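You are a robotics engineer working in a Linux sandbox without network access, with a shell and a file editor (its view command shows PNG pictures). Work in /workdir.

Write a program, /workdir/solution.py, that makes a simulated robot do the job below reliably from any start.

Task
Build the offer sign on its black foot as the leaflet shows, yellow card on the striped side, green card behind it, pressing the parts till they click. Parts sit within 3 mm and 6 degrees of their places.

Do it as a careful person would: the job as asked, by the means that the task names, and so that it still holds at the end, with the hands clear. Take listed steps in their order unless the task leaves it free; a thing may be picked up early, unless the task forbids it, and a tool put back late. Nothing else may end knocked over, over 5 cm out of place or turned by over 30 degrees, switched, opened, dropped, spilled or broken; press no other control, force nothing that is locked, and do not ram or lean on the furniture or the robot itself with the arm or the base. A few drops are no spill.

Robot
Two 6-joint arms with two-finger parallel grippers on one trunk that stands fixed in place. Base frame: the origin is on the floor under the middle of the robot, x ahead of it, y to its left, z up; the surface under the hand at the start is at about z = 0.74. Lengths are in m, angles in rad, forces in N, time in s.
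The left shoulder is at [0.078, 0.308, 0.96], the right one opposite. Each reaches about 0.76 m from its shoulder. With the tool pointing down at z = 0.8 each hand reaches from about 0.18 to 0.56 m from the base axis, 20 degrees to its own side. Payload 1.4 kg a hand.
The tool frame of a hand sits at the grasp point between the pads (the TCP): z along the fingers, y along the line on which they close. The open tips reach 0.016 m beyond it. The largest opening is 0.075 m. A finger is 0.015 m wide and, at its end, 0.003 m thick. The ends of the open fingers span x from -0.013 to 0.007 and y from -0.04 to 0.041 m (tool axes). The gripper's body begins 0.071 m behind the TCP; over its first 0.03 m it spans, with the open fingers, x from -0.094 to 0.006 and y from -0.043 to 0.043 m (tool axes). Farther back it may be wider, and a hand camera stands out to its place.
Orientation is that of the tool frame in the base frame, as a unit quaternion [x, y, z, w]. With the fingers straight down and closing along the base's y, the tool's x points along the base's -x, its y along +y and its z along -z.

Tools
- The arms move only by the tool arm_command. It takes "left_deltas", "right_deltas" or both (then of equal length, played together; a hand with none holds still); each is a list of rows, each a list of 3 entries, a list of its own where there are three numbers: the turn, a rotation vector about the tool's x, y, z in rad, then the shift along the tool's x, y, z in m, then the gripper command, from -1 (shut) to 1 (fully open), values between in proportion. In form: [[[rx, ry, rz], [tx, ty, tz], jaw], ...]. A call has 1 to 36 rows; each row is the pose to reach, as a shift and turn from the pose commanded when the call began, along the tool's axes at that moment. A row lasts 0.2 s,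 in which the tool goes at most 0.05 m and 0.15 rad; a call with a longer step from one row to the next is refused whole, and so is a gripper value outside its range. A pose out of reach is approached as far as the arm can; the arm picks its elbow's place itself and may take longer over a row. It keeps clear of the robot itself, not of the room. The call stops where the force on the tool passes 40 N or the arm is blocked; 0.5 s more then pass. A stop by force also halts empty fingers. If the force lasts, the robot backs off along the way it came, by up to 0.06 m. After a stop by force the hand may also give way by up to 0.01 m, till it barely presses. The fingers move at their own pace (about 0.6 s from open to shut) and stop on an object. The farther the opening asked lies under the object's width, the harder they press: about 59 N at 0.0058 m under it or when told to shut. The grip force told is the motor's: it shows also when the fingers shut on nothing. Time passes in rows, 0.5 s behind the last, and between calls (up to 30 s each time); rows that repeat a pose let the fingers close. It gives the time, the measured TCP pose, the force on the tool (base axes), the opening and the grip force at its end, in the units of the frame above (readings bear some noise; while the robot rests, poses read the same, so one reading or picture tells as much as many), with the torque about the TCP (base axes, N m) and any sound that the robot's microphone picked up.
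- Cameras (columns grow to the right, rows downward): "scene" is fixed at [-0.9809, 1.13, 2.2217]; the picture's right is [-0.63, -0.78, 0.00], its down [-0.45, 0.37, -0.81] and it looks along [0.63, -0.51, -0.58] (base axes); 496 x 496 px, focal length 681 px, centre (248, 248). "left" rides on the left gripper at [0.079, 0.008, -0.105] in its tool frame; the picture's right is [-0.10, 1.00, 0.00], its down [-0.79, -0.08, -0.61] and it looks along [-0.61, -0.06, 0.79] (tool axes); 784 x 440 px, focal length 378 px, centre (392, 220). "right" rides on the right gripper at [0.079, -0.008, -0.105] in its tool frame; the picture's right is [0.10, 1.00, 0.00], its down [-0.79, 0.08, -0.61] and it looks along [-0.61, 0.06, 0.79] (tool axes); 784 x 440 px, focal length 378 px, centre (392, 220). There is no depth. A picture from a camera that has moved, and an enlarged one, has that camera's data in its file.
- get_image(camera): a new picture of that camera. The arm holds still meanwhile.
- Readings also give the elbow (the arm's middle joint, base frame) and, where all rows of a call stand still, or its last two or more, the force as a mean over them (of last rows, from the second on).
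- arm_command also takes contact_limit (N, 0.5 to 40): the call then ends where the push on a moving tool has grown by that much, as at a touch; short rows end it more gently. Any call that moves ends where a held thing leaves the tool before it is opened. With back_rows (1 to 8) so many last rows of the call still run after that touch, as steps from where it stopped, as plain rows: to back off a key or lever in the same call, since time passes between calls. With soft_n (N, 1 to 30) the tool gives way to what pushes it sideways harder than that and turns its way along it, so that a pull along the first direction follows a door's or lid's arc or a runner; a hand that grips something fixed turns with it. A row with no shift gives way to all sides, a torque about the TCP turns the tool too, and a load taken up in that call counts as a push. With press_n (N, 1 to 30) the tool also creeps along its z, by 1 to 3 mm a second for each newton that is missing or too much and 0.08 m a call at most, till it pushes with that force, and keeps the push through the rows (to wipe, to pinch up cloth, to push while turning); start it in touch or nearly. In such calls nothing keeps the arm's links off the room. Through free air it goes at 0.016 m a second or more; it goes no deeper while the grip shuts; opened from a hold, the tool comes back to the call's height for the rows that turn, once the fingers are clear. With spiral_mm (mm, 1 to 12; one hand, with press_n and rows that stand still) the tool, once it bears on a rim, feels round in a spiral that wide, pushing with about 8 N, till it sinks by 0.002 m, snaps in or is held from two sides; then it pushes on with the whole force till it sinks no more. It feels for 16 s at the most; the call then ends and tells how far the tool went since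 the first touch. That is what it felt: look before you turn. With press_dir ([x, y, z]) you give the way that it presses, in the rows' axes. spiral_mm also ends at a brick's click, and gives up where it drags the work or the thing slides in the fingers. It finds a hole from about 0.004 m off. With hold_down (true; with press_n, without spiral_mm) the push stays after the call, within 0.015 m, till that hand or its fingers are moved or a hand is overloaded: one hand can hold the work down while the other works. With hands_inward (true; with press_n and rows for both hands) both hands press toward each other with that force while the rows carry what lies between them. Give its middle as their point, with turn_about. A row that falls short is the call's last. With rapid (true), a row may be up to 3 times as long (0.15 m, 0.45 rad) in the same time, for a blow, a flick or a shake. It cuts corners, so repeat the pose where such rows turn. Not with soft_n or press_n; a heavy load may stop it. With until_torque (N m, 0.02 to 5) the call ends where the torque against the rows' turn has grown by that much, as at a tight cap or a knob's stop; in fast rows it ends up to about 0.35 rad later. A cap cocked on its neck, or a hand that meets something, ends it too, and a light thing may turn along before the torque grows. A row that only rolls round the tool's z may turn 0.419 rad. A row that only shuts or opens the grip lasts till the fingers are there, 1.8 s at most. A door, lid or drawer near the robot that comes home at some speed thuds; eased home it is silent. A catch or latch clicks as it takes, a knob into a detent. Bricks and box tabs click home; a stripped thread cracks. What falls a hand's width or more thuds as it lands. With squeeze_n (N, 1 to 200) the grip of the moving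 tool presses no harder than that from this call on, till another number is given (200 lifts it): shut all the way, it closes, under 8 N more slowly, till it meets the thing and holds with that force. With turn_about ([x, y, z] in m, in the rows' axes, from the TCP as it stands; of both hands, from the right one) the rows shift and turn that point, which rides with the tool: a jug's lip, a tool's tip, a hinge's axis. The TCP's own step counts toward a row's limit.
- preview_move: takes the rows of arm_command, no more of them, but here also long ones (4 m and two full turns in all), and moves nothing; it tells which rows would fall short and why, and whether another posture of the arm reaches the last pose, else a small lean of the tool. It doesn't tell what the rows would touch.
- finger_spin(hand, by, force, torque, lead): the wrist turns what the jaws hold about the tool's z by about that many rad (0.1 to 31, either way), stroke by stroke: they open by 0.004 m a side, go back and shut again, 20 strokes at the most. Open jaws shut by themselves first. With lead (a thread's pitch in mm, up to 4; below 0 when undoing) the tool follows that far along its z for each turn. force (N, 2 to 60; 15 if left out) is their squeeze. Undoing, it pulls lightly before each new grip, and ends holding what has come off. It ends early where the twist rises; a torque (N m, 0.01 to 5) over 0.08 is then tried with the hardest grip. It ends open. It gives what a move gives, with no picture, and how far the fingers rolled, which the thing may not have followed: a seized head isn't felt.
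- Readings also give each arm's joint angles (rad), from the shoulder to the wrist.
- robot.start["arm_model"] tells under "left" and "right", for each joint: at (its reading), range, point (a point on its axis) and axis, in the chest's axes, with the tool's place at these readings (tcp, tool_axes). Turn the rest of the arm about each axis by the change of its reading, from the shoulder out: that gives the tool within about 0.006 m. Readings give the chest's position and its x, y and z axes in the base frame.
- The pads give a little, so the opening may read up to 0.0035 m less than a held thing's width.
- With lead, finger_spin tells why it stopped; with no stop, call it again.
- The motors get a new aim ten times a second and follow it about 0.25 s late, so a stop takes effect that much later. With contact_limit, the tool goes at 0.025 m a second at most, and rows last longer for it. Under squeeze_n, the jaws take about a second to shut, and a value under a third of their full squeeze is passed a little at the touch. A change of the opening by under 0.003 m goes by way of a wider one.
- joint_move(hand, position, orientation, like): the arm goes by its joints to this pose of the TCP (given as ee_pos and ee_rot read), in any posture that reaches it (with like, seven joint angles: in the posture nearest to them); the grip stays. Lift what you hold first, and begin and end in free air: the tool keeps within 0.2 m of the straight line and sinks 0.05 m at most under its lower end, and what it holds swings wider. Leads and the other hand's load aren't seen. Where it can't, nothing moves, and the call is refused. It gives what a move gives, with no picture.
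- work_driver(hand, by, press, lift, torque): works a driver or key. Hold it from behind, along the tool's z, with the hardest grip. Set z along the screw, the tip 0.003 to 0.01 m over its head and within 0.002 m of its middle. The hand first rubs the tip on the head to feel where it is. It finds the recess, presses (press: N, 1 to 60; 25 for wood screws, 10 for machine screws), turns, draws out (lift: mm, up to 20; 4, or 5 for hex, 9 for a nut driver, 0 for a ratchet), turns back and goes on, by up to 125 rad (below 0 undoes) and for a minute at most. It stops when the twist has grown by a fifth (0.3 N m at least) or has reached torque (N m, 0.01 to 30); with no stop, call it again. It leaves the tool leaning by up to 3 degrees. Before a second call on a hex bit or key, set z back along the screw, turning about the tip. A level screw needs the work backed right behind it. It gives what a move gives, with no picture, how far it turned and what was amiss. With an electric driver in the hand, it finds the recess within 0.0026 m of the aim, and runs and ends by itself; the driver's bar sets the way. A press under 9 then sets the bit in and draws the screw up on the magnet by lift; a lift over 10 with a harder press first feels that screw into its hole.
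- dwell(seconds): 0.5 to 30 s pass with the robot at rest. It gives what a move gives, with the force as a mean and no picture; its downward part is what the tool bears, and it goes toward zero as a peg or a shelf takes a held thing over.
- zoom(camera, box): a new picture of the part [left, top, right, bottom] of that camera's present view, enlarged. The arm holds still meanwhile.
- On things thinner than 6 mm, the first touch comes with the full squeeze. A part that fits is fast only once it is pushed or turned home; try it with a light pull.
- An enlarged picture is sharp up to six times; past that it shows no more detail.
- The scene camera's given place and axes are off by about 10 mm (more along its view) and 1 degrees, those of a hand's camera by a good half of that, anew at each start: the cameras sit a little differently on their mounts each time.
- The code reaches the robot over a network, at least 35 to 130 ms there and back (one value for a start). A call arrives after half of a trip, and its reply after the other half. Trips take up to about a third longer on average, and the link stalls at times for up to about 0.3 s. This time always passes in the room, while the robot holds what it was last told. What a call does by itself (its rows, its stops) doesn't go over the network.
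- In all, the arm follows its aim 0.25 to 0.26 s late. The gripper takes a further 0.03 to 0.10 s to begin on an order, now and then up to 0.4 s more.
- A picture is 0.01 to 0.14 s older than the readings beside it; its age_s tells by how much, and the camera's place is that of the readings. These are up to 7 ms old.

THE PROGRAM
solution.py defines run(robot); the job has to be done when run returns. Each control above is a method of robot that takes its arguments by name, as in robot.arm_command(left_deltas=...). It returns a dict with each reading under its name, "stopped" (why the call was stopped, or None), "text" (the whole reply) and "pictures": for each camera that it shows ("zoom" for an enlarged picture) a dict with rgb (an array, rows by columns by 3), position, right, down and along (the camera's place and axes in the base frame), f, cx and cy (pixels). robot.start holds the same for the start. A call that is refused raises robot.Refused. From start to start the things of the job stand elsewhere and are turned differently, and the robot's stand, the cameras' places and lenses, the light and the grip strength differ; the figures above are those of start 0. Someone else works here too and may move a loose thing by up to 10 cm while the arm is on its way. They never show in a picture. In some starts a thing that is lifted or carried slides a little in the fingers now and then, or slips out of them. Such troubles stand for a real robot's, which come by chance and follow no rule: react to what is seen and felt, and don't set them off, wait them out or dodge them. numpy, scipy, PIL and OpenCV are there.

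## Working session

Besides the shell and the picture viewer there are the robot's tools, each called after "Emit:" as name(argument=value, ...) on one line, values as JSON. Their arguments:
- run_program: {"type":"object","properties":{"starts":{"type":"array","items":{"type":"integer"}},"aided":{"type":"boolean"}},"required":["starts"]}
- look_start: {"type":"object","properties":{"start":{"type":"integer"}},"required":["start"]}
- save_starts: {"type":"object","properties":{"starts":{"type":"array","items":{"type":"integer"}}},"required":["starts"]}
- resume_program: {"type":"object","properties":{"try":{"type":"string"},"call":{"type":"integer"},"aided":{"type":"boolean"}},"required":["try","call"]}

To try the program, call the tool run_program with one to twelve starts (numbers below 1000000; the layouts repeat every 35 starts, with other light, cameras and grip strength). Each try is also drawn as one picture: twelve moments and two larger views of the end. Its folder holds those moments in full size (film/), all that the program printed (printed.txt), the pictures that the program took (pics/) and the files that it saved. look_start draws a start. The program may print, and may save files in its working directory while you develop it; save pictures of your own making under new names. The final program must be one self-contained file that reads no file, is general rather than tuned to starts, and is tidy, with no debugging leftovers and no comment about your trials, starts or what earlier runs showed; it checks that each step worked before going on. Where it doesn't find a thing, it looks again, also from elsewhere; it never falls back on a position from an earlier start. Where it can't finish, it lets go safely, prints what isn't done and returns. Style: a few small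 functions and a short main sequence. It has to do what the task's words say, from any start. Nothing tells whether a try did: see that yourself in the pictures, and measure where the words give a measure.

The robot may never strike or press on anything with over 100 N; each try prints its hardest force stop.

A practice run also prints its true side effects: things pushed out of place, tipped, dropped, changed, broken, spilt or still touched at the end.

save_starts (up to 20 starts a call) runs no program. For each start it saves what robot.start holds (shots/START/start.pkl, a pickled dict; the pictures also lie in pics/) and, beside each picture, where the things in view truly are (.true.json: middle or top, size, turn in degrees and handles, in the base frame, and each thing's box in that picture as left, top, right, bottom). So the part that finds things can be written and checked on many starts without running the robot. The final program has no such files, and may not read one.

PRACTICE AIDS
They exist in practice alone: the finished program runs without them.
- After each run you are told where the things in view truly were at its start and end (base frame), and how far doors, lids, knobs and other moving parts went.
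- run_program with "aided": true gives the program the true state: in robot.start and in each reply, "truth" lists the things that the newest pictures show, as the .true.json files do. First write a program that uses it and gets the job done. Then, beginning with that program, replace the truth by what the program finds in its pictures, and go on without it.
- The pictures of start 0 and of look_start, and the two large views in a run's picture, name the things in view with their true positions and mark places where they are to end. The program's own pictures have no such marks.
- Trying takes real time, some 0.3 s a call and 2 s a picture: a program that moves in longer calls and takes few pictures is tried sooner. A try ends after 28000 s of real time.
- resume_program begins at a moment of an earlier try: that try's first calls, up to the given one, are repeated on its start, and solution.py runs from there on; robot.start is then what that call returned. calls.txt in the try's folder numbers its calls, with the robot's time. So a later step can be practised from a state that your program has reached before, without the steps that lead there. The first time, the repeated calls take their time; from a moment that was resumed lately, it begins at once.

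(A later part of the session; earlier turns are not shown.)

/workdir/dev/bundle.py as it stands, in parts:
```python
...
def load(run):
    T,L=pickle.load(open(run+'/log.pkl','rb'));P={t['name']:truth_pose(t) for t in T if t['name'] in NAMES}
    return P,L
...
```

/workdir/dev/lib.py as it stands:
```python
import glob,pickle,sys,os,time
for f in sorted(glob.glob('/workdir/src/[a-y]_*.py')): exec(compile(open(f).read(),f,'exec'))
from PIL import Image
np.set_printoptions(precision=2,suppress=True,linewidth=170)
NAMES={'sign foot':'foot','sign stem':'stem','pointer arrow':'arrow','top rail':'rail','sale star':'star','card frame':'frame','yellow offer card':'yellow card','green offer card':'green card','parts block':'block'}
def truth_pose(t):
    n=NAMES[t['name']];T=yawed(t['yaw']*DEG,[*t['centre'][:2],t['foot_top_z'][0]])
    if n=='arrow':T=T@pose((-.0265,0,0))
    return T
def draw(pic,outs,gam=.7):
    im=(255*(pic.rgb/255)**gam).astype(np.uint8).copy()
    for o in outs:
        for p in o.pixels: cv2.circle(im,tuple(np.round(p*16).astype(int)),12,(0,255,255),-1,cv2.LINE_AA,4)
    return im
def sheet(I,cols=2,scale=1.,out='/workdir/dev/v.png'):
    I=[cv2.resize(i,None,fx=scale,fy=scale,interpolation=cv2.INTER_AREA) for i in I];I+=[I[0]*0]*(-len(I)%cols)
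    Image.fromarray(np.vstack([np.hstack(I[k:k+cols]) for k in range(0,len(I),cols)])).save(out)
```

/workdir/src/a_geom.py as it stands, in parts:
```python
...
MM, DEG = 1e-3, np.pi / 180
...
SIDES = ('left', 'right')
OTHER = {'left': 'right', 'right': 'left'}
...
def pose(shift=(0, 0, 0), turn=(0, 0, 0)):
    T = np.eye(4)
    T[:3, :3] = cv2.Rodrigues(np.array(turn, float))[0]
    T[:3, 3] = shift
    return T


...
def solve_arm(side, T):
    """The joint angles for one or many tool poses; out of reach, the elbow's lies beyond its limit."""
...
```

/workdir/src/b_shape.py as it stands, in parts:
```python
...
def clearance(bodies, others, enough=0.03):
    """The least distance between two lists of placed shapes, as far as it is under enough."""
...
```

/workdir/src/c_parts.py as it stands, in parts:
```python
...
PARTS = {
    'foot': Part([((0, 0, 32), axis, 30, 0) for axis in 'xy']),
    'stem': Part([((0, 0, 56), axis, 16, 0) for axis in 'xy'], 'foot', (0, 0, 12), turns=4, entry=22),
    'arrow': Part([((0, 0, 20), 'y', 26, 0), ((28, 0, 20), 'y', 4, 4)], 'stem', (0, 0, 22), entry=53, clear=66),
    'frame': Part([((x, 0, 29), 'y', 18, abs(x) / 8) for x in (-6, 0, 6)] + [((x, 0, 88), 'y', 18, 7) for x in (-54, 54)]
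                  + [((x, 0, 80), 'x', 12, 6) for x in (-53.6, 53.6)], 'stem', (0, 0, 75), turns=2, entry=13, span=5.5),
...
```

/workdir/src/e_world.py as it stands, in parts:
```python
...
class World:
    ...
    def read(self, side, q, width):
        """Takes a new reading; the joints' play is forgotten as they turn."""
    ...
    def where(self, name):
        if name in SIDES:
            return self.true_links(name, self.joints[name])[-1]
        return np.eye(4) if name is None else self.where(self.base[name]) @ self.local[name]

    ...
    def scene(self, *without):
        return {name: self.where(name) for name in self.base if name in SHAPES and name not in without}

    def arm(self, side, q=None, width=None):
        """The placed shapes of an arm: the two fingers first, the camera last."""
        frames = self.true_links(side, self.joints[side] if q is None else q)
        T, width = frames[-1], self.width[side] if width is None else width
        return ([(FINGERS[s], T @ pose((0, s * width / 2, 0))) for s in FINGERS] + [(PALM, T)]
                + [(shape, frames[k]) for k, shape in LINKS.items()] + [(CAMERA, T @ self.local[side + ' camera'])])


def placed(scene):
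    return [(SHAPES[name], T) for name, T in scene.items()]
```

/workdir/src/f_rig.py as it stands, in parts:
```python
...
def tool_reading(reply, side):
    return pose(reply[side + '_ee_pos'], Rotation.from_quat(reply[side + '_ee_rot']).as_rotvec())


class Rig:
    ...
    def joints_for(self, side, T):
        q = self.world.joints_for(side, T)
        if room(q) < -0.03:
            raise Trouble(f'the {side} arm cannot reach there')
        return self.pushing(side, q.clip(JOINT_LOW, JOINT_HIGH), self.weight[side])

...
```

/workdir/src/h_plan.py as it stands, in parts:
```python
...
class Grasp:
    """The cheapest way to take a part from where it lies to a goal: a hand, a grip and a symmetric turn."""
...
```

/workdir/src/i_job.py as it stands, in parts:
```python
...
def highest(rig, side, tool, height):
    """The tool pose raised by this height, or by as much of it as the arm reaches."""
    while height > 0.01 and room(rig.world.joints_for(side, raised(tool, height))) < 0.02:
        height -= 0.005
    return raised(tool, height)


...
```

```bash
cd /workdir; cat src/g_find.py src/h_plan.py
```

```text
# ---------------------------------------------------------------- finding things

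# Bounds on log(red/green), log(green/blue) and log(green), all against the table's.
COLOURS = {'yellow': ((-0.3, 0.5, -0.4), (0.08, 9, 9)), 'white': ((-0.33, -0.4, 0.03), (-0.1, -0.13, 9)), 'red': ((0.5, -0.5, -9), (9, 0.2, 9)),
           'orange': ((0.22, 0.3, -9), (9, 9, 9)), 'green': ((-9, 0.15, -0.8), (-0.35, 9, 9)), 'table': ((-0.12, -0.15, -0.8), (0.12, 0.2, 0.35))}
# By which patch a thing is spotted: its colour, its middle (mm) and its usual area as seen (square mm).
BEACONS = {'foot': ('yellow', (0, -32, 12), 450), 'arrow': ('red', (18, 0, 12), 1000), 'star': ('orange', (0, 0, 30), 1100),
           'block': ('green', (0, -58, 42), 1500), 'rail': ('white', (0, 0, 10), 2000), 'stem': ('white', (0, 0, 83), 200)}
# Where the hands look from: x, y to the hand's own side, z, yaw inward and tilt.
LOOKOUTS = ((0.27, 0.14, 1.04, 10, 12), (0.23, 0.15, 1.0, 12, -3), (0.31, 0.14, 1.09, 8, 24), (0.3, 0.33, 1.05, 30, 15),
            (0.38, 0.13, 1.03, -5, 15), (0.3, 0.3, 1.03, -10, 8), (0.42, 0.28, 1.03, 50, 15), (0.25, 0.3, 1.0, 30, -3))
ON_TABLE = spread(1, 1, 0.3, 0.1, 0.1, 1)


def colour_masks(picture):
    level = np.log(picture.rgb + 4)
    hue = np.dstack([level[..., 0] - level[..., 1], level[..., 1] - level[..., 2], level[..., 1]])
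    brown = hue[((hue[..., :2] > (0.06, 0.1)) & (hue[..., :2] < (0.45, 0.6))).all(2) & (hue[..., 2] > 3.5)]
    if len(brown) > 500:
        hue -= np.median(brown[brown[:, 2] > np.percentile(brown[:, 2], 75) - 0.35], 0)
    return {name: ((hue > low) & (hue < high)).all(2) for name, (low, high) in COLOURS.items()}


def patches(rig, picture, masks, name):
    """Where patches of the thing's colour and size lie, likeliest first."""
    colour, middle, usual = BEACONS[name]
    camera, known = rig.world.where(picture.side + ' camera'), placed(rig.world.scene(name))
    mask = cv2.morphologyEx(masks[colour].astype(np.uint8), cv2.MORPH_CLOSE, np.ones((3, 3)))
    _, _, stats, centres = cv2.connectedComponentsWithStats(mask)
    found = []
    for count, ray in zip(stats[1:, 4], picture.rays(centres[1:]) @ camera[:3, :3].T):
        depth = (TABLE + middle[2] * MM - camera[2, 3]) / min(ray[2], -0.01)
        place, odd = camera[:3, 3] + depth * ray, abs(np.log(count * (depth / picture.f / MM) ** 2 / usual))
        if odd < 1.7 and 0.14 < place[0] < 0.8 and abs(place[1]) < 0.5 and not hidden(place[None], camera[:3, 3], known, 1 * MM)[0]:
            found.append((odd, place))
    return [place for _, place in sorted(found, key=lambda item: item[0])[:8]]


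def recognise(rig, picture, name, starts, slack):
    """The best fit of the thing near any of these poses, and the pose that it began from."""
    world, camera, ranked, fits = rig.world, picture.side + ' camera', [], []
    screens = rig.screens(picture.side, name)
    for T in starts:
        world.put(name, None, T, slack)
        seen, doubt, _ = world.between(camera, name)
        outline = Outline(picture, SHAPES[name], seen, screens)
        if outline.count > 20 and outline.share > 0.5:
            ranked.append((guesses(picture, outline, seen, doubt, most=3)[0][0], T))
    for _, T in sorted(ranked, key=lambda item: -item[0])[:5]:
        world.put(name, None, T, slack)
        fits.append((rig.fit(picture, name), T))
    world.forget(name)
    return max([(fit, T) for fit, T in fits if fit and fit.share > 0.6], key=lambda item: item[0].score, default=(None, None))


def spot(rig, picture, masks, name):
    """Tries the patches of the thing's colour; the best are checked in enlarged pictures."""
    world, side, middle = rig.world, picture.side, np.array(BEACONS[name][1]) * MM
    slack, tried = spread(12, 12, 0.3, 0.1, 0.1, 10), []
    yaws = np.arange(0, 360 / (len(PARTS[name].turns) if name in PARTS else 1), 15) * DEG
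    for place in patches(rig, picture, masks, name):
        starts = [yawed(yaw, place) @ pose(-middle) for yaw in yaws]
        fit, _ = recognise(rig, picture, name, starts, slack)
        log('  patch', name, place.round(3), fit and (round(fit.quality, 2), round(fit.share, 2)))  #D
        if fit and fit.quality > GOOD_FIT - 0.05:
            tried.append((fit.score, starts, world.where(side + ' camera') @ fit.T))
    for _, starts, T in sorted(tried, key=lambda item: -item[0])[:3]:
        close = rig.shoot(side, apply(T, (SHAPES[name].corners - SHAPES[name].centre) * 1.3 + SHAPES[name].centre))
        fit, T = recognise(rig, close, name, starts, slack)
        log('  close', name, fit and (round(fit.quality, 2), round(fit.share, 2)))  #D
        if fit and fit.quality > GOOD_FIT + 0.06:
            found = world.where(side + ' camera') @ fit.T
            world.put(name, None, yawed(np.arctan2(found[1, 0], found[0, 0]), (*found[:2, 3], TABLE)), spread(30, 30, 0.3, 0.1, 0.1, 15))
            if rig.measure(close, name):
                return close
            world.forget(name)
    return None


def find(rig, names, at_least=1):
    """Looks from one lookout after the other until these things are found on the table."""
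    world = rig.world
    for name in names:
        world.forget(name)
    for k, (x, y, z, yaw, tilt) in enumerate(LOOKOUTS):
        for side, s in (('right', -1), ('left', 1)):
            if k >= at_least and all(name in world.base for name in names):
                return
            rig.travel(side, solve_arm(side, pointing((x, s * y, z), -s * yaw * DEG, tilt * DEG)))
            picture = rig.shoot(side)
            masks = colour_masks(picture)
            rig.views.append((picture, masks['table'], world.joints[side]))
            for name in BEACONS:
                if name in world.base and (fit := rig.fit(picture, name)) and fit.share > 0.7:
                    rig.measure(picture, name)
            for name in names:
                if name not in world.base and spot(rig, picture, masks, name) and name == 'block':
                    for thing, (place, doubt) in ON_BLOCK.items():
                        world.put(thing, 'block', pose(place), doubt)
    missing = [name for name in names if name not in world.base]
    if missing:
        raise Trouble('could not find the ' + ' and the '.join(missing))


def open_table(rig, points):
    """Which of these points were seen to be bare table, or lie behind a known thing."""
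    world, bare = rig.world, np.zeros(len(points), bool)
    for picture, mask, q in rig.views:
        camera = world.true_links(picture.side, q)[-1] @ world.local[picture.side + ' camera']
        at = picture.pixels(apply(inv(camera), points))
        x, y = np.round(at).astype(int).clip(0, picture.size - 1).T
        bare |= picture.inside(at) & (mask[y, x] | hidden(points, camera[:3, 3], placed(world.scene()), 4 * MM))
    return bare


# ---------------------------------------------------------------- planning

JAW_ROOM = 0.022


def find_path(world, fixtures, side, goal):
    """Joint angles to pass on the way to the goal. Near its ends the path may come as close to things as they do."""
    start, scene = world.joints[side], world.scene()
    load = {name: inv(world.where(side)) @ scene.pop(name) for name in list(scene) if world.carrier(name) == side}
    obstacles = placed(scene) + world.arm(OTHER[side]) + fixtures

    def probe(q):
        bodies = world.arm(side, q)
        tool = bodies[2][1]
        return clearance(bodies + placed({name: tool @ T for name, T in load.items()}), obstacles), tool
    ends = [probe(start), probe(goal)]

    def shortfall(path):
        worst = 0.0
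        for a, b in zip([start] + path, path):
            for q in np.linspace(a, b, int(abs(b - a) @ (30, 30, 20, 16, 14, 7)) + 3)[1:]:
                free, tool = probe(q)
                worst = max(worst, min([0.02] + [least - 0.002 + 0.2 * gap(tool, end)[0] for least, end in ends]) - free)
                if worst > best[0]:
                    return worst
        return worst

    def lifted(height):
        return [world.joints_for(side, raised(T, max(0.0, height - T[2, 3]))).clip(JOINT_LOW + 0.05, JOINT_HIGH - 0.05) for _, T in ends]
    random, best = np.random.default_rng(0), (0.006, None)
    heights = np.arange(min(T[2, 3] for _, T in ends) + 0.03, 1.16, 0.03)
    paths = [[]] + [lifted(z) for z in heights] + [[a, HOME[side], b] for a, b in map(lifted, heights[::2])]
    for _ in range(150):
        a, b = lifted(random.uniform(0.8, 1.15))
        paths.append([a, ((a + b) / 2 + random.normal(0, 0.3, 6)).clip(JOINT_LOW + 0.1, JOINT_HIGH - 0.1), b])
    for k, path in enumerate(paths):
        worst = shortfall(path + [goal])
        if worst <= best[0]:
            best = (worst, path + [goal])
        if worst <= 0:
            break
    log('  path', side, k, len(paths), round(best[0] / MM, 1))  #D
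    if best[1] is None:
        raise Trouble(f'no free way for the {side} arm')
    return best[1]


def posture_cost(world, side, tools, lift):
    """How awkward these tool poses are for the arm, there and lifted; infinite out of reach."""
    cost = ((np.arctan2(-tools[..., 2, 0], -tools[..., 2, 2]) - 25 * DEG) / (35 * DEG)) ** 2 + 40 * tools[..., 2, 1] ** 2
    for T in (tools, raised(tools, lift)):
        q = world.joints_for(side, T)
        cost = cost + np.where(room(q) > 0.04, 2 * np.exp(-room(q).clip(0) / 0.15) + (q[..., 4] / (55 * DEG)) ** 2, np.inf)
    return cost


def crowding_cost(rig, side, tool, width, bodies):
    """How near the arm comes to things with its tool there; infinite if it touches."""
    arm = rig.world.arm(side, rig.world.joints_for(side, tool), width)
    fingers, rest = clearance(arm[:2], bodies), clearance(arm[2:], bodies + rig.room)
    if min(fingers, rest, clearance(arm[:2], rig.room) + 0.5 * MM) < 0.8 * MM:
        return np.inf
    return 4 * np.exp(-fingers / 0.003) + 4 * np.exp(-rest / 0.006)


def pick_costs(rig, scene, name, side):
    """The cost of each of the part's grips where it lies now."""
    part = PARTS[name]
    tools = scene[name] @ part.grips
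    costs = part.costs + posture_cost(rig.world, side, tools, 0.03)
    for k in np.flatnonzero(costs < 30):
        costs[k] += crowding_cost(rig, side, tools[k], min(OPEN, part.widths[k] + JAW_ROOM), placed(scene))
    return np.where(costs < 30, costs, np.inf)


def place_costs(rig, name, side, goals, lift):
    """The cost of each symmetric turn and grip at these goals, by reach alone."""
    return posture_cost(rig.world, side, (goals[..., None, :, :] @ PARTS[name].turns)[..., None, :, :] @ PARTS[name].grips, lift)


class Grasp:
    """The cheapest way to take a part from where it lies to a goal: a hand, a grip and a symmetric turn."""

    def __init__(self, rig, scene, name, goal, lift, picks=None):
        part, self.name, self.goal, self.cost = PARTS[name], name, goal, np.inf
        bodies = placed(scene | {name: goal})
        for side in SIDES:
            costs = (picks[side] if picks else pick_costs(rig, scene, name, side)) + place_costs(rig, name, side, goal, lift)
            for turn, k in zip(*np.unravel_index(np.argsort(costs, None), costs.shape)):
                if costs[turn, k] >= self.cost:
                    break
                cost = costs[turn, k] + crowding_cost(rig, side, raised(goal, part.short) @ part.turns[turn] @ part.grips[k], part.widths[k] + 0.012, bodies)
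                if cost < self.cost:
                    self.cost, self.side, self.turn, self.grip, self.width = cost, side, part.turns[turn], part.grips[k], part.widths[k]


def seat_on(foot, name):
    part = PARTS[name]
    return foot if name == 'foot' else seat_on(foot, part.mate) @ part.seat


def free_spots(rig, scene, name):
    """Upright poses on the bare table with room round the part, and how crowded each is."""
    shape, others = SHAPES[name], placed({other: T for other, T in scene.items() if other != name})
    x, y = np.mgrid[0.15:0.7:0.005, -0.45:0.45:0.005]
    cells = np.stack([x, y, np.full_like(x, TABLE)], -1)
    points = cells.reshape(-1, 3)
    bare = cv2.medianBlur(open_table(rig, points).reshape(x.shape).astype(np.uint8), 5)
    free = cv2.distanceTransform(np.pad(bare, 1), cv2.DIST_L2, 3)[1:-1, 1:-1] * 0.005 + 0.01
    for other, T in others:
        hull = cv2.convexHull(np.round((apply(T, other.corners)[:, 1::-1] - cells[0, 0, 1::-1]) / 0.005).astype(np.int32))
        free = np.minimum(free, cv2.distanceTransform(cv2.fillConvexPoly(np.ones_like(bare), hull, 0), cv2.DIST_L2, 3) * 0.005)
    spots = np.array([yawed(yaw * DEG, cell) for cell in cells[20:80:3, 30:150:3].reshape(-1, 3) for yaw in range(0, 360, 15)])
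    (x0, y0, _), (x1, y1, _) = shape.corners.min(0), shape.corners.max(0)
    cover = np.array([(a, b, 0, 1) for a in np.linspace(x0, x1, 7) for b in np.linspace(y0, y1, 5)])
    at = np.round(((spots @ cover.T)[:, :2] - cells[0, 0, :2, None]) / 0.005).astype(int)
    least = free[at[:, 0].clip(0, x.shape[0] - 1), at[:, 1].clip(0, x.shape[1] - 1)].min(1)
    return spots[least > 0.022], 8 * np.exp(-least[least > 0.022] / 0.02)


def plan_foot(rig):
    """A move of the foot to where all parts are easiest to set, or None if it may as well stay."""
    scene = rig.world.scene()
    picks = {name: {side: pick_costs(rig, scene, name, side) for side in SIDES} for name in PARTS}
    spots, costs = free_spots(rig, scene, 'foot')
    costs += 8 * norm(spots[:, :2, 3] - scene['foot'][:2, 3]) + 15 * norm(spots[:, :2, 3] - (0.4, 0))
    shortlist = np.argsort(costs)[:1200]
    spots, costs = spots[shortlist], costs[shortlist]
    rough = costs.copy()
    for name, part in PARTS.items():
        by_hand = [(picks[name][side] + place_costs(rig, name, side, seat_on(spots, name), part.clear + 0.015)).min((1, 2)) for side in SIDES]
        rough += np.minimum(np.min(by_hand, 0), 200 if name == 'foot' else 25)

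    def building_cost(foot):
        now, total = scene | {'foot': foot}, 0.0
        for name in STEPS:
            total += min(Grasp(rig, now, name, seat_on(foot, name), PARTS[name].clear + 0.015).cost, 25 if name in BEACONS else 60)
            now[name] = seat_on(foot, name)
            if name == 'frame':
                total += min(Grasp(rig, now, name, now[name], 0.03).cost, 60)
        return total
    best = (building_cost(scene['foot']) + 15 * norm(scene['foot'][:2, 3] - (0.4, 0)) - 3, None)
    log('  foot stays', round(best[0], 1))  #D
    for _ in range(min(6, len(spots))):
        k = np.argmin(rough)
        move = Grasp(rig, scene, 'foot', spots[k], 0.03, picks['foot'])
        total = costs[k] + move.cost + building_cost(spots[k])
        log('  foot to', spots[k][:2, 3].round(3), round(np.arctan2(spots[k][1, 0], spots[k][0, 0]) / DEG), round(rough[k], 1), round(total, 1))  #D
        best = min(best, (total, move), key=lambda item: item[0])
        rough[(norm(spots[:, :3, 3] - spots[k, :3, 3]) < 0.04) & (spots[:, :3, 0] @ spots[k, :3, 0] > 0.9)] = np.inf
    return best[1]


def plan_stopover(rig, name, seat):
    """A move of the part to a place on the table from which it can be taken to its seat."""
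    scene, part = rig.world.scene(), PARTS[name]
    picks = {side: pick_costs(rig, scene, name, side) for side in SIDES}
    spots, costs = free_spots(rig, scene, name)
    shortlist = np.argsort(costs + 15 * norm(spots[:, :2, 3] - scene[name][:2, 3]))[:3000:3]
    spots, costs = spots[shortlist], costs[shortlist]
    there = {side: place_costs(rig, name, side, spots, 0.03) for side in SIDES}
    costs += np.min([(picks[side] + there[side]).min((1, 2)) for side in SIDES], 0)
    costs += np.min([(part.costs + there[side] + place_costs(rig, name, side, seat, part.clear + 0.015).min(0)).min((1, 2)) for side in SIDES], 0)
    for k in np.argsort(costs)[:20]:
        move = Grasp(rig, scene, name, spots[k], 0.03, picks)
        if move.cost + Grasp(rig, scene | {name: spots[k]}, name, seat, part.clear + 0.015).cost < np.inf:
            return move
    raise Trouble(f'no way to take hold of the {name}')


def plan_watch(rig, side, points, avoid):
    """Joint angles from which that hand's camera sees these points well, across the directions to avoid."""
    world, target = rig.world, points.mean(0)
    mount, scene = world.local[side + ' camera'], placed(world.scene())
    others = world.arm(OTHER[side])
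    views = []
    for yaw, dip, off, distance in itertools.product(range(-180, 180, 12), (18, 27, 36), (21, 42), (0.27, 0.32, 0.38, 0.45)):
        T = pointing((0, 0, 0), yaw * DEG, (90 - dip - off) * DEG)
        sight = apply(T, (-np.sin(off * DEG), 0, np.cos(off * DEG)))
        T[:3, 3] = target - distance * sight - apply(T, mount[:3, 3])
        cost = 8 * distance + abs(dip - 24) / 20 + sum(4 * (unit(sight[:2]) @ unit(way[:2])) ** 2 for way in avoid)
        views.append((cost, T))
    costs, tools = (np.array(column) for column in zip(*views))
    q = world.joints_for(side, tools)
    costs += np.where(room(q) > 0.08, 0.4 * norm(q - HOME[side]), np.inf)
    best = (np.inf, None)
    for k in np.argsort(costs):
        if costs[k] >= best[0]:
            break
        arm = world.arm(side, q[k], OPEN)
        if clearance(arm, others, 0.05) > 0.045 and clearance(arm, scene + rig.room) > 0.028:
            eye = arm[-1][1][:3, 3]
            covered = hidden(points + 0.015 * unit(eye - points), eye, arm[:3] + others + scene, 1 * MM).mean()
            best = min(best, (costs[k] + 8 * covered, q[k]), key=lambda item: item[0])
    return best[1]
```

```bash
cd /workdir; cat src/i_job.py; cat dev/tail.py dev/build.py dev/replay.py
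```

```text
# ---------------------------------------------------------------- the job

IN_HAND = spread(1.5, 0.3, 1.5, 0.5, 2, 0.5)
SLIDE = spread(6, 0.5, 6, 1, 10, 1)
PUSHED = spread(15, 15, 0.3, 0.1, 0.1, 10)
SEATED = spread(0.3, 0.3, 0.4, 0.5, 0.5, 1)
ASKEW = spread(1.5, 1.5, 5, 3, 3, 4)
FOOT_WEIGHT = 8.5


def corners(world, names, margin=0.008):
    points = np.vstack([apply(world.where(name), SHAPES[name].corners) for name in names])
    return np.vstack([points + margin * UP, points - margin * UP])


def stack(world, name):
    """The thing and all that it rests on, the lowest first."""
    return stack(world, world.base[name]) + [name] if name in SHAPES else []


def look(rig, side, names, framed=None):
    """Measures these things, each after what it rests on, in one picture from that hand."""
    world, seen = rig.world, {}
    picture = rig.shoot(side, corners(world, framed or names))
    for name in [thing for name in names for thing in stack(world, name)]:
        if name not in seen:
            base = world.base[name]
            seen[name] = rig.measure(picture, name, SLIDE if base in SIDES else PUSHED if base is None else ASKEW)
    return seen


def survey(rig):
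    world = rig.world
    find(rig, list(BEACONS), at_least=2)
    for side in SIDES:
        look(rig, side, list(ON_BLOCK), list(ON_BLOCK) + ['block'])
    rig.room.append((LEAFLET, pose((corners(world, world.scene())[:, 0].max() + 0.02, 0, 0))))


def highest(rig, side, tool, height):
    """The tool pose raised by this height, or by as much of it as the arm reaches."""
    while height > 0.01 and room(rig.world.joints_for(side, raised(tool, height))) < 0.02:
        height -= 0.005
    return raised(tool, height)


def take(rig, grasp, lift=0.03):
    """Closes the hand on the part, looking at it on the way down, and lifts it."""
    world, side, name = rig.world, grasp.side, grasp.name
    planned = world.where(name)
    rig.travel(OTHER[side], HOME[OTHER[side]])
    rig.grip(side, min(OPEN, grasp.width + JAW_ROOM))
    rig.travel(side, world.joints_for(side, highest(rig, side, planned @ grasp.grip, 0.055)))
    for height in (0.022, 0.0, 0.0):
        seen = look(rig, side, [name], stack(world, name)[-2:])
        distance, angle = gap(planned, world.where(name))
        if not any(seen.values()) or distance > 0.015 or angle > 12 * DEG:
            raise Trouble(f'the {name} is not where it was')
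        tool = raised(world.where(name) @ grasp.grip, height)
        if gap(world.where(side), tool)[0] > 2 * MM:
            rig.glide(side, tool)
        rig.settle(side, tool, 0.7 * MM)
    rig.grip(side, 0.0)
    log('gripped', name, world.width[side])  #D
    if not -0.004 < world.width[side] - grasp.width < 0.002:
        raise Trouble(f'the fingers missed the {name}')
    local = inv(tool) @ world.where(name) @ inv(grasp.turn)
    world.put(name, side, local, IN_HAND)
    rig.weight[side] = FOOT_WEIGHT if name == 'foot' else 0.0
    rig.glide(side, highest(rig, side, world.where(side), lift), 0.008)
    look(rig, side, [name])
    look(rig, OTHER[side], [name])


def let_go(rig, side, name, base, local, doubt):
    world = rig.world
    rig.weight[side] = 0.0
    rig.drive(side, [world.joints[side]], hold=1)
    rig.grip(side, min(OPEN, world.width[side] + 0.016))
    world.put(name, base, local, doubt)
    rig.glide(side, highest(rig, side, world.where(side), 0.045))


def shift(rig, move):
    """Takes a part to another place on the table."""
    world, side, name = rig.world, move.side, move.name
    take(rig, move, 0.02)
    tool = move.goal @ inv(world.local[name])
    rig.travel(side, world.joints_for(side, raised(tool, 0.02)), 0.02)
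    look(rig, side, [name])
    tool = move.goal @ inv(world.local[name])
    rig.glide(side, raised(tool, 0.004), 0.008)
    rig.settle(side, raised(tool, 0.004), 1 * MM)
    rig.glide(side, raised(tool, -0.003), 0.004)
    let_go(rig, side, name, None, move.goal, 3 * ON_TABLE)
    look(rig, side, [name])


def offset(world, name):
    """The part's twist away from its seat."""
    return to_twist(inv(world.where(PARTS[name].mate) @ PARTS[name].seat) @ world.where(name))


def over_seat(world, name, height):
    """The tool pose that holds the part at this height over its seat."""
    return world.where(PARTS[name].mate) @ raised(PARTS[name].seat, height) @ inv(world.local[name])


def watch(rig, side, name):
    """Both cameras measure the held part against its mate."""
    for eye in (OTHER[side], side):
        look(rig, eye, [PARTS[name].mate, name])
    log('  off', name, (offset(rig.world, name) / spread(1, 1, 1, 1, 1, 1)).round(2),  #D
        (np.sqrt(np.diag(rig.world.between(PARTS[name].mate, name)[1])) / spread(1, 1, 1, 1, 1, 1)).round(2))  #D


def set_in(rig, side, name):
    world, part = rig.world, PARTS[name]
    rig.travel(side, world.joints_for(side, over_seat(world, name, part.clear + 0.014)), 0.03)
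    points = np.vstack([apply(world.where(thing), SHAPES[thing].dots[::3]) for thing in (name, part.mate)])
    points = points[abs(points[:, 2] - world.where(name)[2, 3] + 0.007) < 0.04]
    post = plan_watch(rig, OTHER[side], points, [world.where(side + ' camera')[:3, 3] - points.mean(0)])
    rig.grip(OTHER[side], OPEN)
    rig.travel(OTHER[side], post)
    world.loosen(name, 0.5 * IN_HAND)
    watch(rig, side, name)
    rig.settle(side, over_seat(world, name, part.clear + 0.008))
    rig.glide(side, over_seat(world, name, part.entry + 0.003), 0.005)
    for _ in range(5):
        rig.settle(side, over_seat(world, name, part.entry + 0.003), 0.25 * MM)
        watch(rig, side, name)
        off = offset(world, name)
        if norm(off[:2]) + part.span * abs(off[5]) < 0.45 * MM and norm(off[3:5]) < 0.7 * DEG:
            break
    trim = rig.aim[side] - world.joints[side]
    clicks = rig.clicks
    for height in list(np.arange(part.entry, part.short + 0.001, -0.004 if part.entry < 0.03 else -0.008)) + [part.short]:
        rig.drive(side, [rig.joints_for(side, over_seat(world, name, height)) + 0.5 * trim], 0.004, hold=2)
        log('  down', round(height / MM, 1), (offset(world, name) / spread(1, 1, 1, 1, 1, 1)).round(2), LAST[side + '_mean force'], rig.clicks)  #D
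    watch(rig, side, name)
    q = rig.joints_for(side, over_seat(world, name, part.short))
    for force in (4, 8, 12, 16, 20, 25, 30) if 'card' not in name else (3, 6, 9) if not part.short else ():
        rig.drive(side, [rig.pushing(side, q, -force, world.where(name)[:3, 3])], 0.004, hold=2)
        log('  press', force, (offset(world, name) / spread(1, 1, 1, 1, 1, 1)).round(2), LAST[side + '_mean force'], rig.clicks)  #D
        if rig.clicks > clicks:
            break
    rig.drive(side, [q], 0.01, hold=1)
    watch(rig, side, name)
    let_go(rig, side, name, part.mate, part.seat, 2 * SEATED)
    watch(rig, side, name)


def run(robot):
    rig = Rig(robot)
    world = rig.world
    survey(rig)
    if move := plan_foot(rig):
        shift(rig, move)
    for name in STEPS:
        part = PARTS[name]
        grasp = Grasp(rig, world.scene(), name, world.where(part.mate) @ part.seat, part.clear + 0.015)
        log('STEP', name, grasp.cost, grasp.side, grasp.grip[:3, 3], np.arctan2(-grasp.grip[2, 0], -grasp.grip[2, 2]) / DEG)  #D
        take(rig, grasp)
        set_in(rig, grasp.side, name)
    for side in SIDES:
        rig.travel(side, HOME[side])


# ---- development only
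import pickle, time, traceback
np.set_printoptions(precision=3, suppress=True, linewidth=200)
CALLS, LINES, LAST, SHOWN = [], [], {}, []
def log(*a):
    LINES.append(f'[{len(CALLS)}] ' + ' '.join(str(x) for x in a))
def show(rig, picture, name, fit):
    log('    fit', picture.side[0], f'f{picture.f:.0f}', name, fit and f'q{fit.quality:.2f} sh{fit.share:.2f} n{fit.outline.count} su{fit.surprise:.0f}')
    if 'KEEP' in globals() and fit: SHOWN.append((len(CALLS), picture, name, fit.outline.pixels, fit.quality))
class Tap:
    def __init__(s, robot):
        s.r, s.start, s.Refused = robot, robot.start, robot.Refused
    def __getattr__(s, name):
        def call(**k):
            r = getattr(s.r, name)(**k)
            LAST.update(r)
            CALLS.append((name, k, {a: ({c: {x: y for x, y in p.items() if x != 'rgb'} for c, p in b.items()} if a == 'pictures' else b) for a, b in r.items()}))
            extra = [l for l in r['text'].split('\n') if not l.startswith(('time_s', 'left', 'right', 'chest'))]
            if name == 'arm_command' and (extra or r['stopped']): log('TEXT', r['stopped'], extra)
            return r
        return call
real_run = run
def run(robot):
    t0 = time.process_time()
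    try:
        real_run(Tap(robot))
    except Exception:
        log(traceback.format_exc()); print('CRASH', traceback.format_exc()[-300:])
    log('cpu', round(time.process_time() - t0))
    if 'KEEP' not in globals():
        open('log.txt', 'w').write('\n'.join(LINES) + '\n')
        pickle.dump((robot.start, CALLS), open('calls.pkl', 'wb'))
import glob,sys
s=''.join(open(f).read() for f in sorted(glob.glob('/workdir/src/[a-y]_*.py')))
if 'final' in sys.argv: s=''.join(l for l in s.splitlines(True) if not l.rstrip().endswith('#D'))
else: s+=open('/workdir/dev/tail.py').read()
open('/workdir/solution.py','w').write(s);compile(s,'s','exec');print(s.count('\n'),'lines')
"""replay.py run [call ...]: replays a run's replies through its own solution.py (or NEW=1: the current one) and draws the fits at these calls"""
import sys,os,pickle,glob,numpy as np,cv2
from PIL import Image
run_dir=sys.argv[1];G={'KEEP':1,'__name__':'x'}
exec(compile(open('/workdir/solution.py' if os.environ.get('NEW') else run_dir+'/solution.py').read(),'solution.py','exec'),G)
start,calls=pickle.load(open(run_dir+'/calls.pkl','rb'));want=[int(a) for a in sys.argv[2:]]
files=iter([f for f in sorted(glob.glob(run_dir+'/pics/*.png'),key=lambda f:int(os.path.basename(f).split('_')[0])) if not os.path.basename(f).startswith('000')])
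class End(BaseException):pass
class R:
    Refused=KeyError
    def __init__(s):s.start=start;s.k=0
    def __getattr__(s,name):
        def call(**k):
            if s.k>=len(calls) or (want and s.k>=max(want)):raise End
            n,a,r=calls[s.k];s.k+=1
            if (n=='arm_command')!=(name=='arm_command'):print('diverged at',s.k,n,name);raise End
            r=dict(r);r['pictures']={c:dict(p,rgb=np.array(Image.open(next(files)).convert('RGB'))) for c,p in r['pictures'].items()}
            if n!=name: r['pictures']={'zoom' if name=='zoom' else k['camera']:list(r['pictures'].values())[0]}
            return r
        return call
class Keep(G['Rig']):
    def __init__(s,r):G['RIG']=s;super().__init__(r)
G['Rig']=Keep
try:G['run'](R())
except End:pass
open('/tmp/replay.txt','w').write('\n'.join(G['LINES'])+'\n')
I=[]
for c in want:
    S=[s for s in G['SHOWN'] if s[0]==c]
    if not S:continue
    im=(255*(S[0][1].rgb/255)**.7).astype(np.uint8).copy()
    for _,_,n,px,q in S:
        for p in px:cv2.circle(im,tuple(np.round(p*16).astype(int)),10,(0,255,255) if q>.52 else (255,0,255),-1,cv2.LINE_AA,4)
    im=np.ascontiguousarray(im[::-1,::-1]);cv2.putText(im,f'{c} '+' '.join(f'{s[2][:5]} {s[4]:.2f}' for s in S),(4,14),0,.45,(255,255,0));I.append(im)
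if I:
    I+=[I[0]*0]*(len(I)%2);Image.fromarray(np.vstack([np.hstack(I[k:k+2]) for k in range(0,len(I),2)])).save('/workdir/dev/v.png')
```

```bash
cd /workdir; tail -25 runs/015_start4/log.txt; cat > /tmp/dbg.py <<'E'
import sys
sys.argv=['x','runs/015_start4']
exec(open('dev/replay.py').read())
rig=G['RIG'];w=rig.world
globals().update({k:v for k,v in G.items() if k not in('R',)})
part=PARTS['stem']
g=Grasp(rig,w.scene(),'stem',w.where('foot')@part.seat,part.clear+.015)
side=g.side
goal=w.joints_for(side,highest(rig,side,w.where('stem')@g.grip,.055))
start=w.joints[side];print(side,start,goal,w.width)
obs=placed(w.scene())+w.arm(OTHER[side])+rig.room
nm=list(w.scene())+['oa']*6+['table','beam','leaflet']
for q in np.linspace(start,goal,14):
    b=w.arm(side,q);c=[clearance(b,[o]) for o in obs];print(np.round(min(c)*1e3,1),nm[np.argmin(c)],b[2][1][:3,3])
E
python3 /tmp/dbg.py
```

```text
[45]     fit r f701 foot q0.77 sh0.81 n590 su0
[46]     settle 1.69 0.57
[47]     settle 1.84 0.29
[48]     settle 1.52 0.45
[49]     settle 0.35 0.44
[54]     fit r f776 foot q0.78 sh0.96 n717 su0
[54] STEP stem 1.0243610567434527 right [0.    0.    0.056] 25.000000000000007
[55]   path right 167 168 6.0
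[55] Traceback (most recent call last):
  File "solution.py", line 1311, in run
    real_run(Tap(robot))
    ~~~~~~~~^^^^^^^^^^^^
  File "solution.py", line 1280, in run
    take(rig, grasp)
    ~~~~^^^^^^^^^^^^
  File "solution.py", line 1170, in take
    rig.travel(side, world.joints_for(side, highest(rig, side, planned @ grasp.grip, 0.055)))
    ~~~~~~~~~~^^^^^^^^^^^^^^^^^^^^^^^^^^^^^^^^^^^^^^^^^^^^^^^^^^^^^^^^^^^^^^^^^^^^^^^^^^^^^^^
  File "solution.py", line 754, in travel
    path = find_path(self.world, self.room, side, goal)
  File "solution.py", line 964, in find_path
    raise Trouble(f'no free way for the {side} arm')
<run_path>.Trouble: no free way for the right arm

[55] cpu 46
CRASH ^^^^^^^^^^^^^^^^^^^^^^^^^^^^^^^^^^^^^^^^^^^^^^^^^^^^^^^^^^^^^^
  File "solution.py", line 754, in travel
    path = find_path(self.world, self.room, side, goal)
  File "solution.py", line 964, in find_path
    raise Trouble(f'no free way for the {side} arm')
x.Trouble: no free way for the right arm

right [0.743 0.813 1.321 0.821 0.098 0.271] [0.592 0.239 2.105 0.368 0.22  0.35 ] {'left': 0.0752, 'right': 0.038}
19.2 leaflet [0.4   0.002 0.815]
11.5 leaflet [ 0.399 -0.005  0.82 ]
28.6 star [ 0.397 -0.011  0.824]
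30.0 foot [ 0.395 -0.018  0.828]
30.0 foot [ 0.393 -0.024  0.832]
30.0 foot [ 0.391 -0.031  0.835]
30.0 foot [ 0.387 -0.038  0.838]
30.0 foot [ 0.384 -0.045  0.841]
28.9 stem [ 0.38  -0.053  0.844]
24.1 stem [ 0.376 -0.06   0.846]
18.3 stem [ 0.372 -0.067  0.848]
14.5 stem [ 0.367 -0.074  0.849]
12.4 stem [ 0.361 -0.082  0.85 ]
13.1 stem [ 0.356 -0.089  0.851]
```

```bash
cd /workdir; cat > /tmp/fr.py <<'E'
import pickle,sys,numpy as np
sys.path.insert(0,'dev')
from lib import *
np.set_printoptions(precision=2,suppress=True,linewidth=200)
start,calls=pickle.load(open(sys.argv[1]+'/calls.pkl','rb'))
aim={s:tool_reading(start,s) for s in SIDES}
prev={s:solve_arm(s,aim[s]) for s in SIDES};pa=dict(prev)
for i,(n,k,r) in enumerate(calls):
    if n!='arm_command':continue
    for s in SIDES:
        if s+'_deltas' in k:
            row=k[s+'_deltas'][-1];aim[s]=aim[s]@pose(row[1],row[0])
            qa=solve_arm(s,aim[s]);q=solve_arm(s,tool_reading(r,s))
            print(i+1,s[0],len(k[s+'_deltas']),'dcmd',(qa-pa[s])/DEG,'dq',(q-prev[s])/DEG,'err',(qa-q)/DEG, 'F',np.round(r[s+'_contact_force'],1))
            prev[s]=q;pa[s]=qa
print(calls[-2][2]['text'] if calls[-2][0]=='arm_command' else calls[-3][2]['text'])
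E
python3 /tmp/fr.py runs/015_start4
```

```text
1 r 4 dcmd [ -3.75 -10.5    2.24  -2.37  -5.5   14.26] dq [ -3.72 -10.32   2.35  -2.33  -5.32  14.22] err [-0.03 -0.18 -0.1  -0.04 -0.17  0.03] F [-0.3  0.  -0.8]
9 l 5 dcmd [-17.75 -18.93   2.96   4.84   5.68   7.14] dq [-17.76 -18.88   3.32   4.18   5.45   7.12] err [ 0.   -0.06 -0.35  0.66  0.24  0.02] F [ 0.2  0.6 -0.7]
11 r 4 dcmd [-0.48  2.73  8.05  2.73  6.54  2.01] dq [-0.79  2.38  7.73  2.89  6.47  2.26] err [ 0.27  0.18  0.22 -0.2  -0.1  -0.22] F [-0.6  0.3  0.6]
13 l 4 dcmd [ 0.48  2.73  8.05  2.73 -6.54 -2.01] dq [ 0.29  2.46  7.56  3.25 -6.   -1.62] err [ 0.19  0.22  0.13  0.14 -0.3  -0.37] F [ 0.1 -0.4  0.9]
17 l 7 dcmd [ 46.4  -14.55   9.08  -8.81  -8.44 -63.39] dq [ 46.34 -14.4    9.25  -8.77  -8.2  -63.11] err [ 0.25  0.07 -0.04  0.11 -0.54 -0.65] F [ 0.1 -0.2 -0.7]
18 r 4 dcmd [0. 0. 0. 0. 0. 0.] dq [ 0.1  -0.09  0.35 -0.1  -0.04  0.02] err [ 0.18  0.27 -0.13 -0.09 -0.06 -0.24] F [ 1.   0.4 -0.4]
19 r 10 dcmd [  5.63  53.15 -40.83 -23.7   -5.62 -21.99] dq [  5.51  52.48 -39.44 -24.54  -5.34 -21.66] err [ 0.29  0.94 -1.52  0.74 -0.34 -0.57] F [-1.1 -1.4 -0.3]
21 r 5 dcmd [ 0.62  1.83  4.26 -5.94 -0.07 -0.6 ] dq [ 0.73  2.3   3.19 -5.27 -0.3  -1.06] err [ 0.18  0.47 -0.46  0.07 -0.11 -0.11] F [-0.5 -0.4  1. ]
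22 r 2 dcmd [ 0.15  0.43 -0.42  0.01 -0.1  -0.1 ] dq [ 0.13  0.49 -0.38  0.05 -0.02 -0.13] err [ 0.2   0.4  -0.5   0.02 -0.19 -0.08] F [-0.1 -0.5 -0.3]
23 r 2 dcmd [ 0.04 -0.02 -0.08 -0.04 -0.08  0.02] dq [ 0.07  0.26 -0.73  0.31 -0.01 -0.06] err [ 0.17  0.12  0.14 -0.33 -0.26 -0.  ] F [-0.1 -1.2 -0.2]
24 r 2 dcmd [-0.02 -0.25  0.57 -0.32 -0.07  0.07] dq [ 0.06  0.04 -0.02 -0.03 -0.15  0.18] err [ 0.09 -0.17  0.74 -0.62 -0.17 -0.11] F [ 3.9  3.1 -0.8]
25 r 2 dcmd [-0.08 -0.29  0.59 -0.3   0.07 -0.09] dq [-0.12 -0.09  0.95 -0.61  0.08 -0.12] err [ 0.13 -0.38  0.38 -0.3  -0.19 -0.07] F [0.9 0.8 0.3]
26 r 2 dcmd [ 0.03 -0.21 -0.26  0.26 -0.    0.02] dq [ 0.12 -0.13  0.02  0.11 -0.17  0.01] err [ 0.04 -0.46  0.11 -0.16 -0.02 -0.06] F [ 0.9  0.9 -0.2]
28 r 3 dcmd [-0.14  2.13  1.32 -3.2   0.17  0.11] dq [-0.03  0.84  1.83 -3.66  0.01  0.07] err [-0.06  0.82 -0.4   0.31  0.14 -0.01] F [-0.5 -0.2  0.1]
29 r 2 dcmd [-0.06  0.74 -0.36  0.26  0.12 -0.01] dq [-0.09  1.18 -0.63  0.83  0.24  0.03] err [-0.03  0.37 -0.13 -0.26  0.02 -0.05] F [-1.1 -0.8 -1.1]
30 r 2 dcmd [ 0.03 -0.33  0.21 -0.48 -0.1  -0.04] dq [ 0.04 -0.07  0.15 -0.64 -0.08 -0.01] err [-0.04  0.12 -0.07 -0.1  -0.   -0.08] F [-1.7 -0.5  0. ]
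31 r 2 dcmd [-0.01 -0.26  0.07  0.09 -0.03 -0.03] dq [-0.04 -0.08 -0.11  0.19  0.01  0.04] err [-0.01 -0.06  0.12 -0.19 -0.03 -0.15] F [-0.8  0.1  0.2]
32 r 2 dcmd [ 0.03 -0.19  0.18 -0.08 -0.03 -0.06] dq [ 0.04  0.08 -0.18  0.27 -0.02 -0.16] err [-0.02 -0.33  0.48 -0.54 -0.05 -0.05] F [-0.7 -0.4 -0.2]
33 r 2 dcmd [-0.01 -0.26  0.34 -0.32 -0.02  0.08] dq [ 0.03  0.09  0.01 -0.18 -0.08 -0.02] err [-0.06 -0.69  0.81 -0.68  0.02  0.06] F [ 1.   0.6 -0.3]
35 r 2 dcmd [-0.03 -0.33  0.26 -0.01 -0.07 -0.  ] dq [-0.   -0.57  1.01 -0.54  0.1   0.23] err [-0.09 -0.45  0.06 -0.15 -0.15 -0.17] F [-1.8 -2.6 -1.1]
36 r 2 dcmd [-0.07  0.1  -0.43  0.24 -0.11 -0.1 ] dq [-0.12 -0.04 -0.53  0.4  -0.16 -0.1 ] err [-0.04 -0.31  0.16 -0.32 -0.1  -0.17] F [ 0.2  0.2 -0.2]
37 r 2 dcmd [ 0.04  0.14  0.05 -0.12  0.03 -0.01] dq [ 0.03  0.05 -0.06 -0.06  0.08 -0.03] err [-0.03 -0.22  0.27 -0.37 -0.15 -0.14] F [0.6 0.7 0.2]
38 r 2 dcmd [ 0.01  0.1   0.1  -0.07 -0.04  0.03] dq [-0.04 -0.08  0.78 -0.62  0.1   0.15] err [ 0.02 -0.04 -0.41  0.18 -0.28 -0.27] F [ 0.6  1.  -0.2]
39 r 2 dcmd [ 0.05  0.16 -0.6   0.49 -0.13 -0.11] dq [ 0.07 -0.01 -0.76  0.44 -0.18 -0.16] err [ 0.    0.13 -0.24  0.23 -0.23 -0.22] F [ 1.1 -0.2  0.1]
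40 r 4 dcmd [0. 0. 0. 0. 0. 0.] dq [-0.02  0.14 -0.07  0.26 -0.18 -0.21] err [ 0.02 -0.01 -0.17 -0.04 -0.05 -0.  ] F [-0.9 -1.2 -0.2]
41 r 8 dcmd [-0.02 -4.5  -2.92  2.94  0.92 -0.11] dq [-0.04 -0.74 -1.09  2.33  0.32 -0.11] err [ 0.04 -3.77 -2.    0.57  0.55 -0.  ] F [ -0.6   0.9 -10.3]
44 r 10 dcmd [ 0.2  -8.19 15.89 -9.79  9.77 62.27] dq [ 0.21 -8.6  15.59 -9.57 10.3  62.21] err [ 0.03 -3.35 -1.71  0.35  0.02  0.06] F [  1.1  -0.1 -10.1]
46 r 4 dcmd [ 0.01  1.59  1.11 -2.6   0.02  0.03] dq [-0.    0.63  1.05 -2.52  0.04  0.01] err [ 0.04 -2.39 -1.64  0.26 -0.01  0.08] F [ 0.1  0.9 -8.4]
47 r 2 dcmd [ 0.03  0.22 -0.21  0.44 -0.2   0.15] dq [-0.17  0.49 -0.3   0.43  0.07  0.3 ] err [ 0.25 -2.66 -1.55  0.28 -0.27 -0.08] F [-4.2 -2.4 -8.4]
48 r 2 dcmd [ 0.19 -0.22  0.07  0.06 -0.26 -0.12] dq [ 0.19  0.01 -0.12  0.32  0.03 -0.08] err [ 0.25 -2.9  -1.36  0.01 -0.56 -0.12] F [-0.3 -0.6 -9.9]
49 r 2 dcmd [ 0.02 -0.23  0.17 -0.24 -0.29 -0.05] dq [ 0.16 -0.01 -0.32  0.34 -0.61 -0.1 ] err [ 0.12 -3.11 -0.88 -0.57 -0.24 -0.08] F [-1.4 -0.5 -9.4]
50 r 4 dcmd [-0.25  0.96  0.38 -1.38  0.75  0.03] dq [-0.06  0.18  0.45 -1.32  0.44  0.04] err [-0.06 -2.33 -0.95 -0.63  0.07 -0.1 ] F [-0.6 -1.1 -6.6]
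51 r 2 dcmd [ 0.06  2.33  0.95  0.63 -0.07  0.1 ] dq [ 0.05  0.24 -0.2   0.3   0.08  0.06] err [-0.05 -0.24  0.2  -0.3  -0.08 -0.06] F [-1.1 -2.3 -0.3]
52 r 4 dcmd [0. 0. 0. 0. 0. 0.] dq [ 0.07  0.08 -0.46  0.29 -0.15 -0.06] err [-0.12 -0.32  0.66 -0.59  0.07 -0.  ] F [-0.4  0.1  0.7]
53 r 5 dcmd [ 0.12 -3.69 -4.27  8.21 -0.07  0.  ] dq [-0.06 -3.44 -3.57  7.57  0.15  0.08] err [ 0.06 -0.57 -0.04  0.05 -0.15 -0.08] F [-1.2 -0.1 -0.5]
55 r 4 dcmd [0. 0. 0. 0. 0. 0.] dq [ 0.08 -0.06  0.06 -0.06 -0.26 -0.06] err [-0.02 -0.51 -0.1   0.11  0.12 -0.02] F [ 0.2  1.  -1.6]
time_s: 92.3
left_ee_pos: [0.2797, 0.3401, 1.01]
left_ee_rot: [0.253, 0.959, -0.03, 0.125]
left_contact_force: [0.1, 0.6, -0.3]
left_ft_torque: [0.01, -0.03, 0.02]
left_gripper_width: 0.0752
left_grasp_force: 0.1
left_joint angles: [-0.176, -0.236, 0.0, 1.895, 1.278, 1.41, -0.677]
left_elbow: [0.0168, 0.2909, 1.2172]
right_ee_pos: [0.391, 0.0105, 0.8168]
right_ee_rot: [-0.487, 0.867, 0.071, 0.078]
right_contact_force: [-1.2, -0.1, -0.5]
right_ft_torque: [0.01, -0.01, 0.0]
right_gripper_width: 0.0459
right_grasp_force: 0.0
right_joint angles: [0.742, 0.813, 0.0, 1.323, 0.819, 1.47, -0.272]
right_elbow: [0.216, -0.1563, 1.1399]
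right joints allow a turn about the tool's z of: [2.443, -1.745]
chest position: [0.0001, 0.0001, 0.96]
chest axes: [[1.0, 0.0, 0.0], [0.0, 1.0, 0.0], [0.0, 0.0, 1.0]]
```

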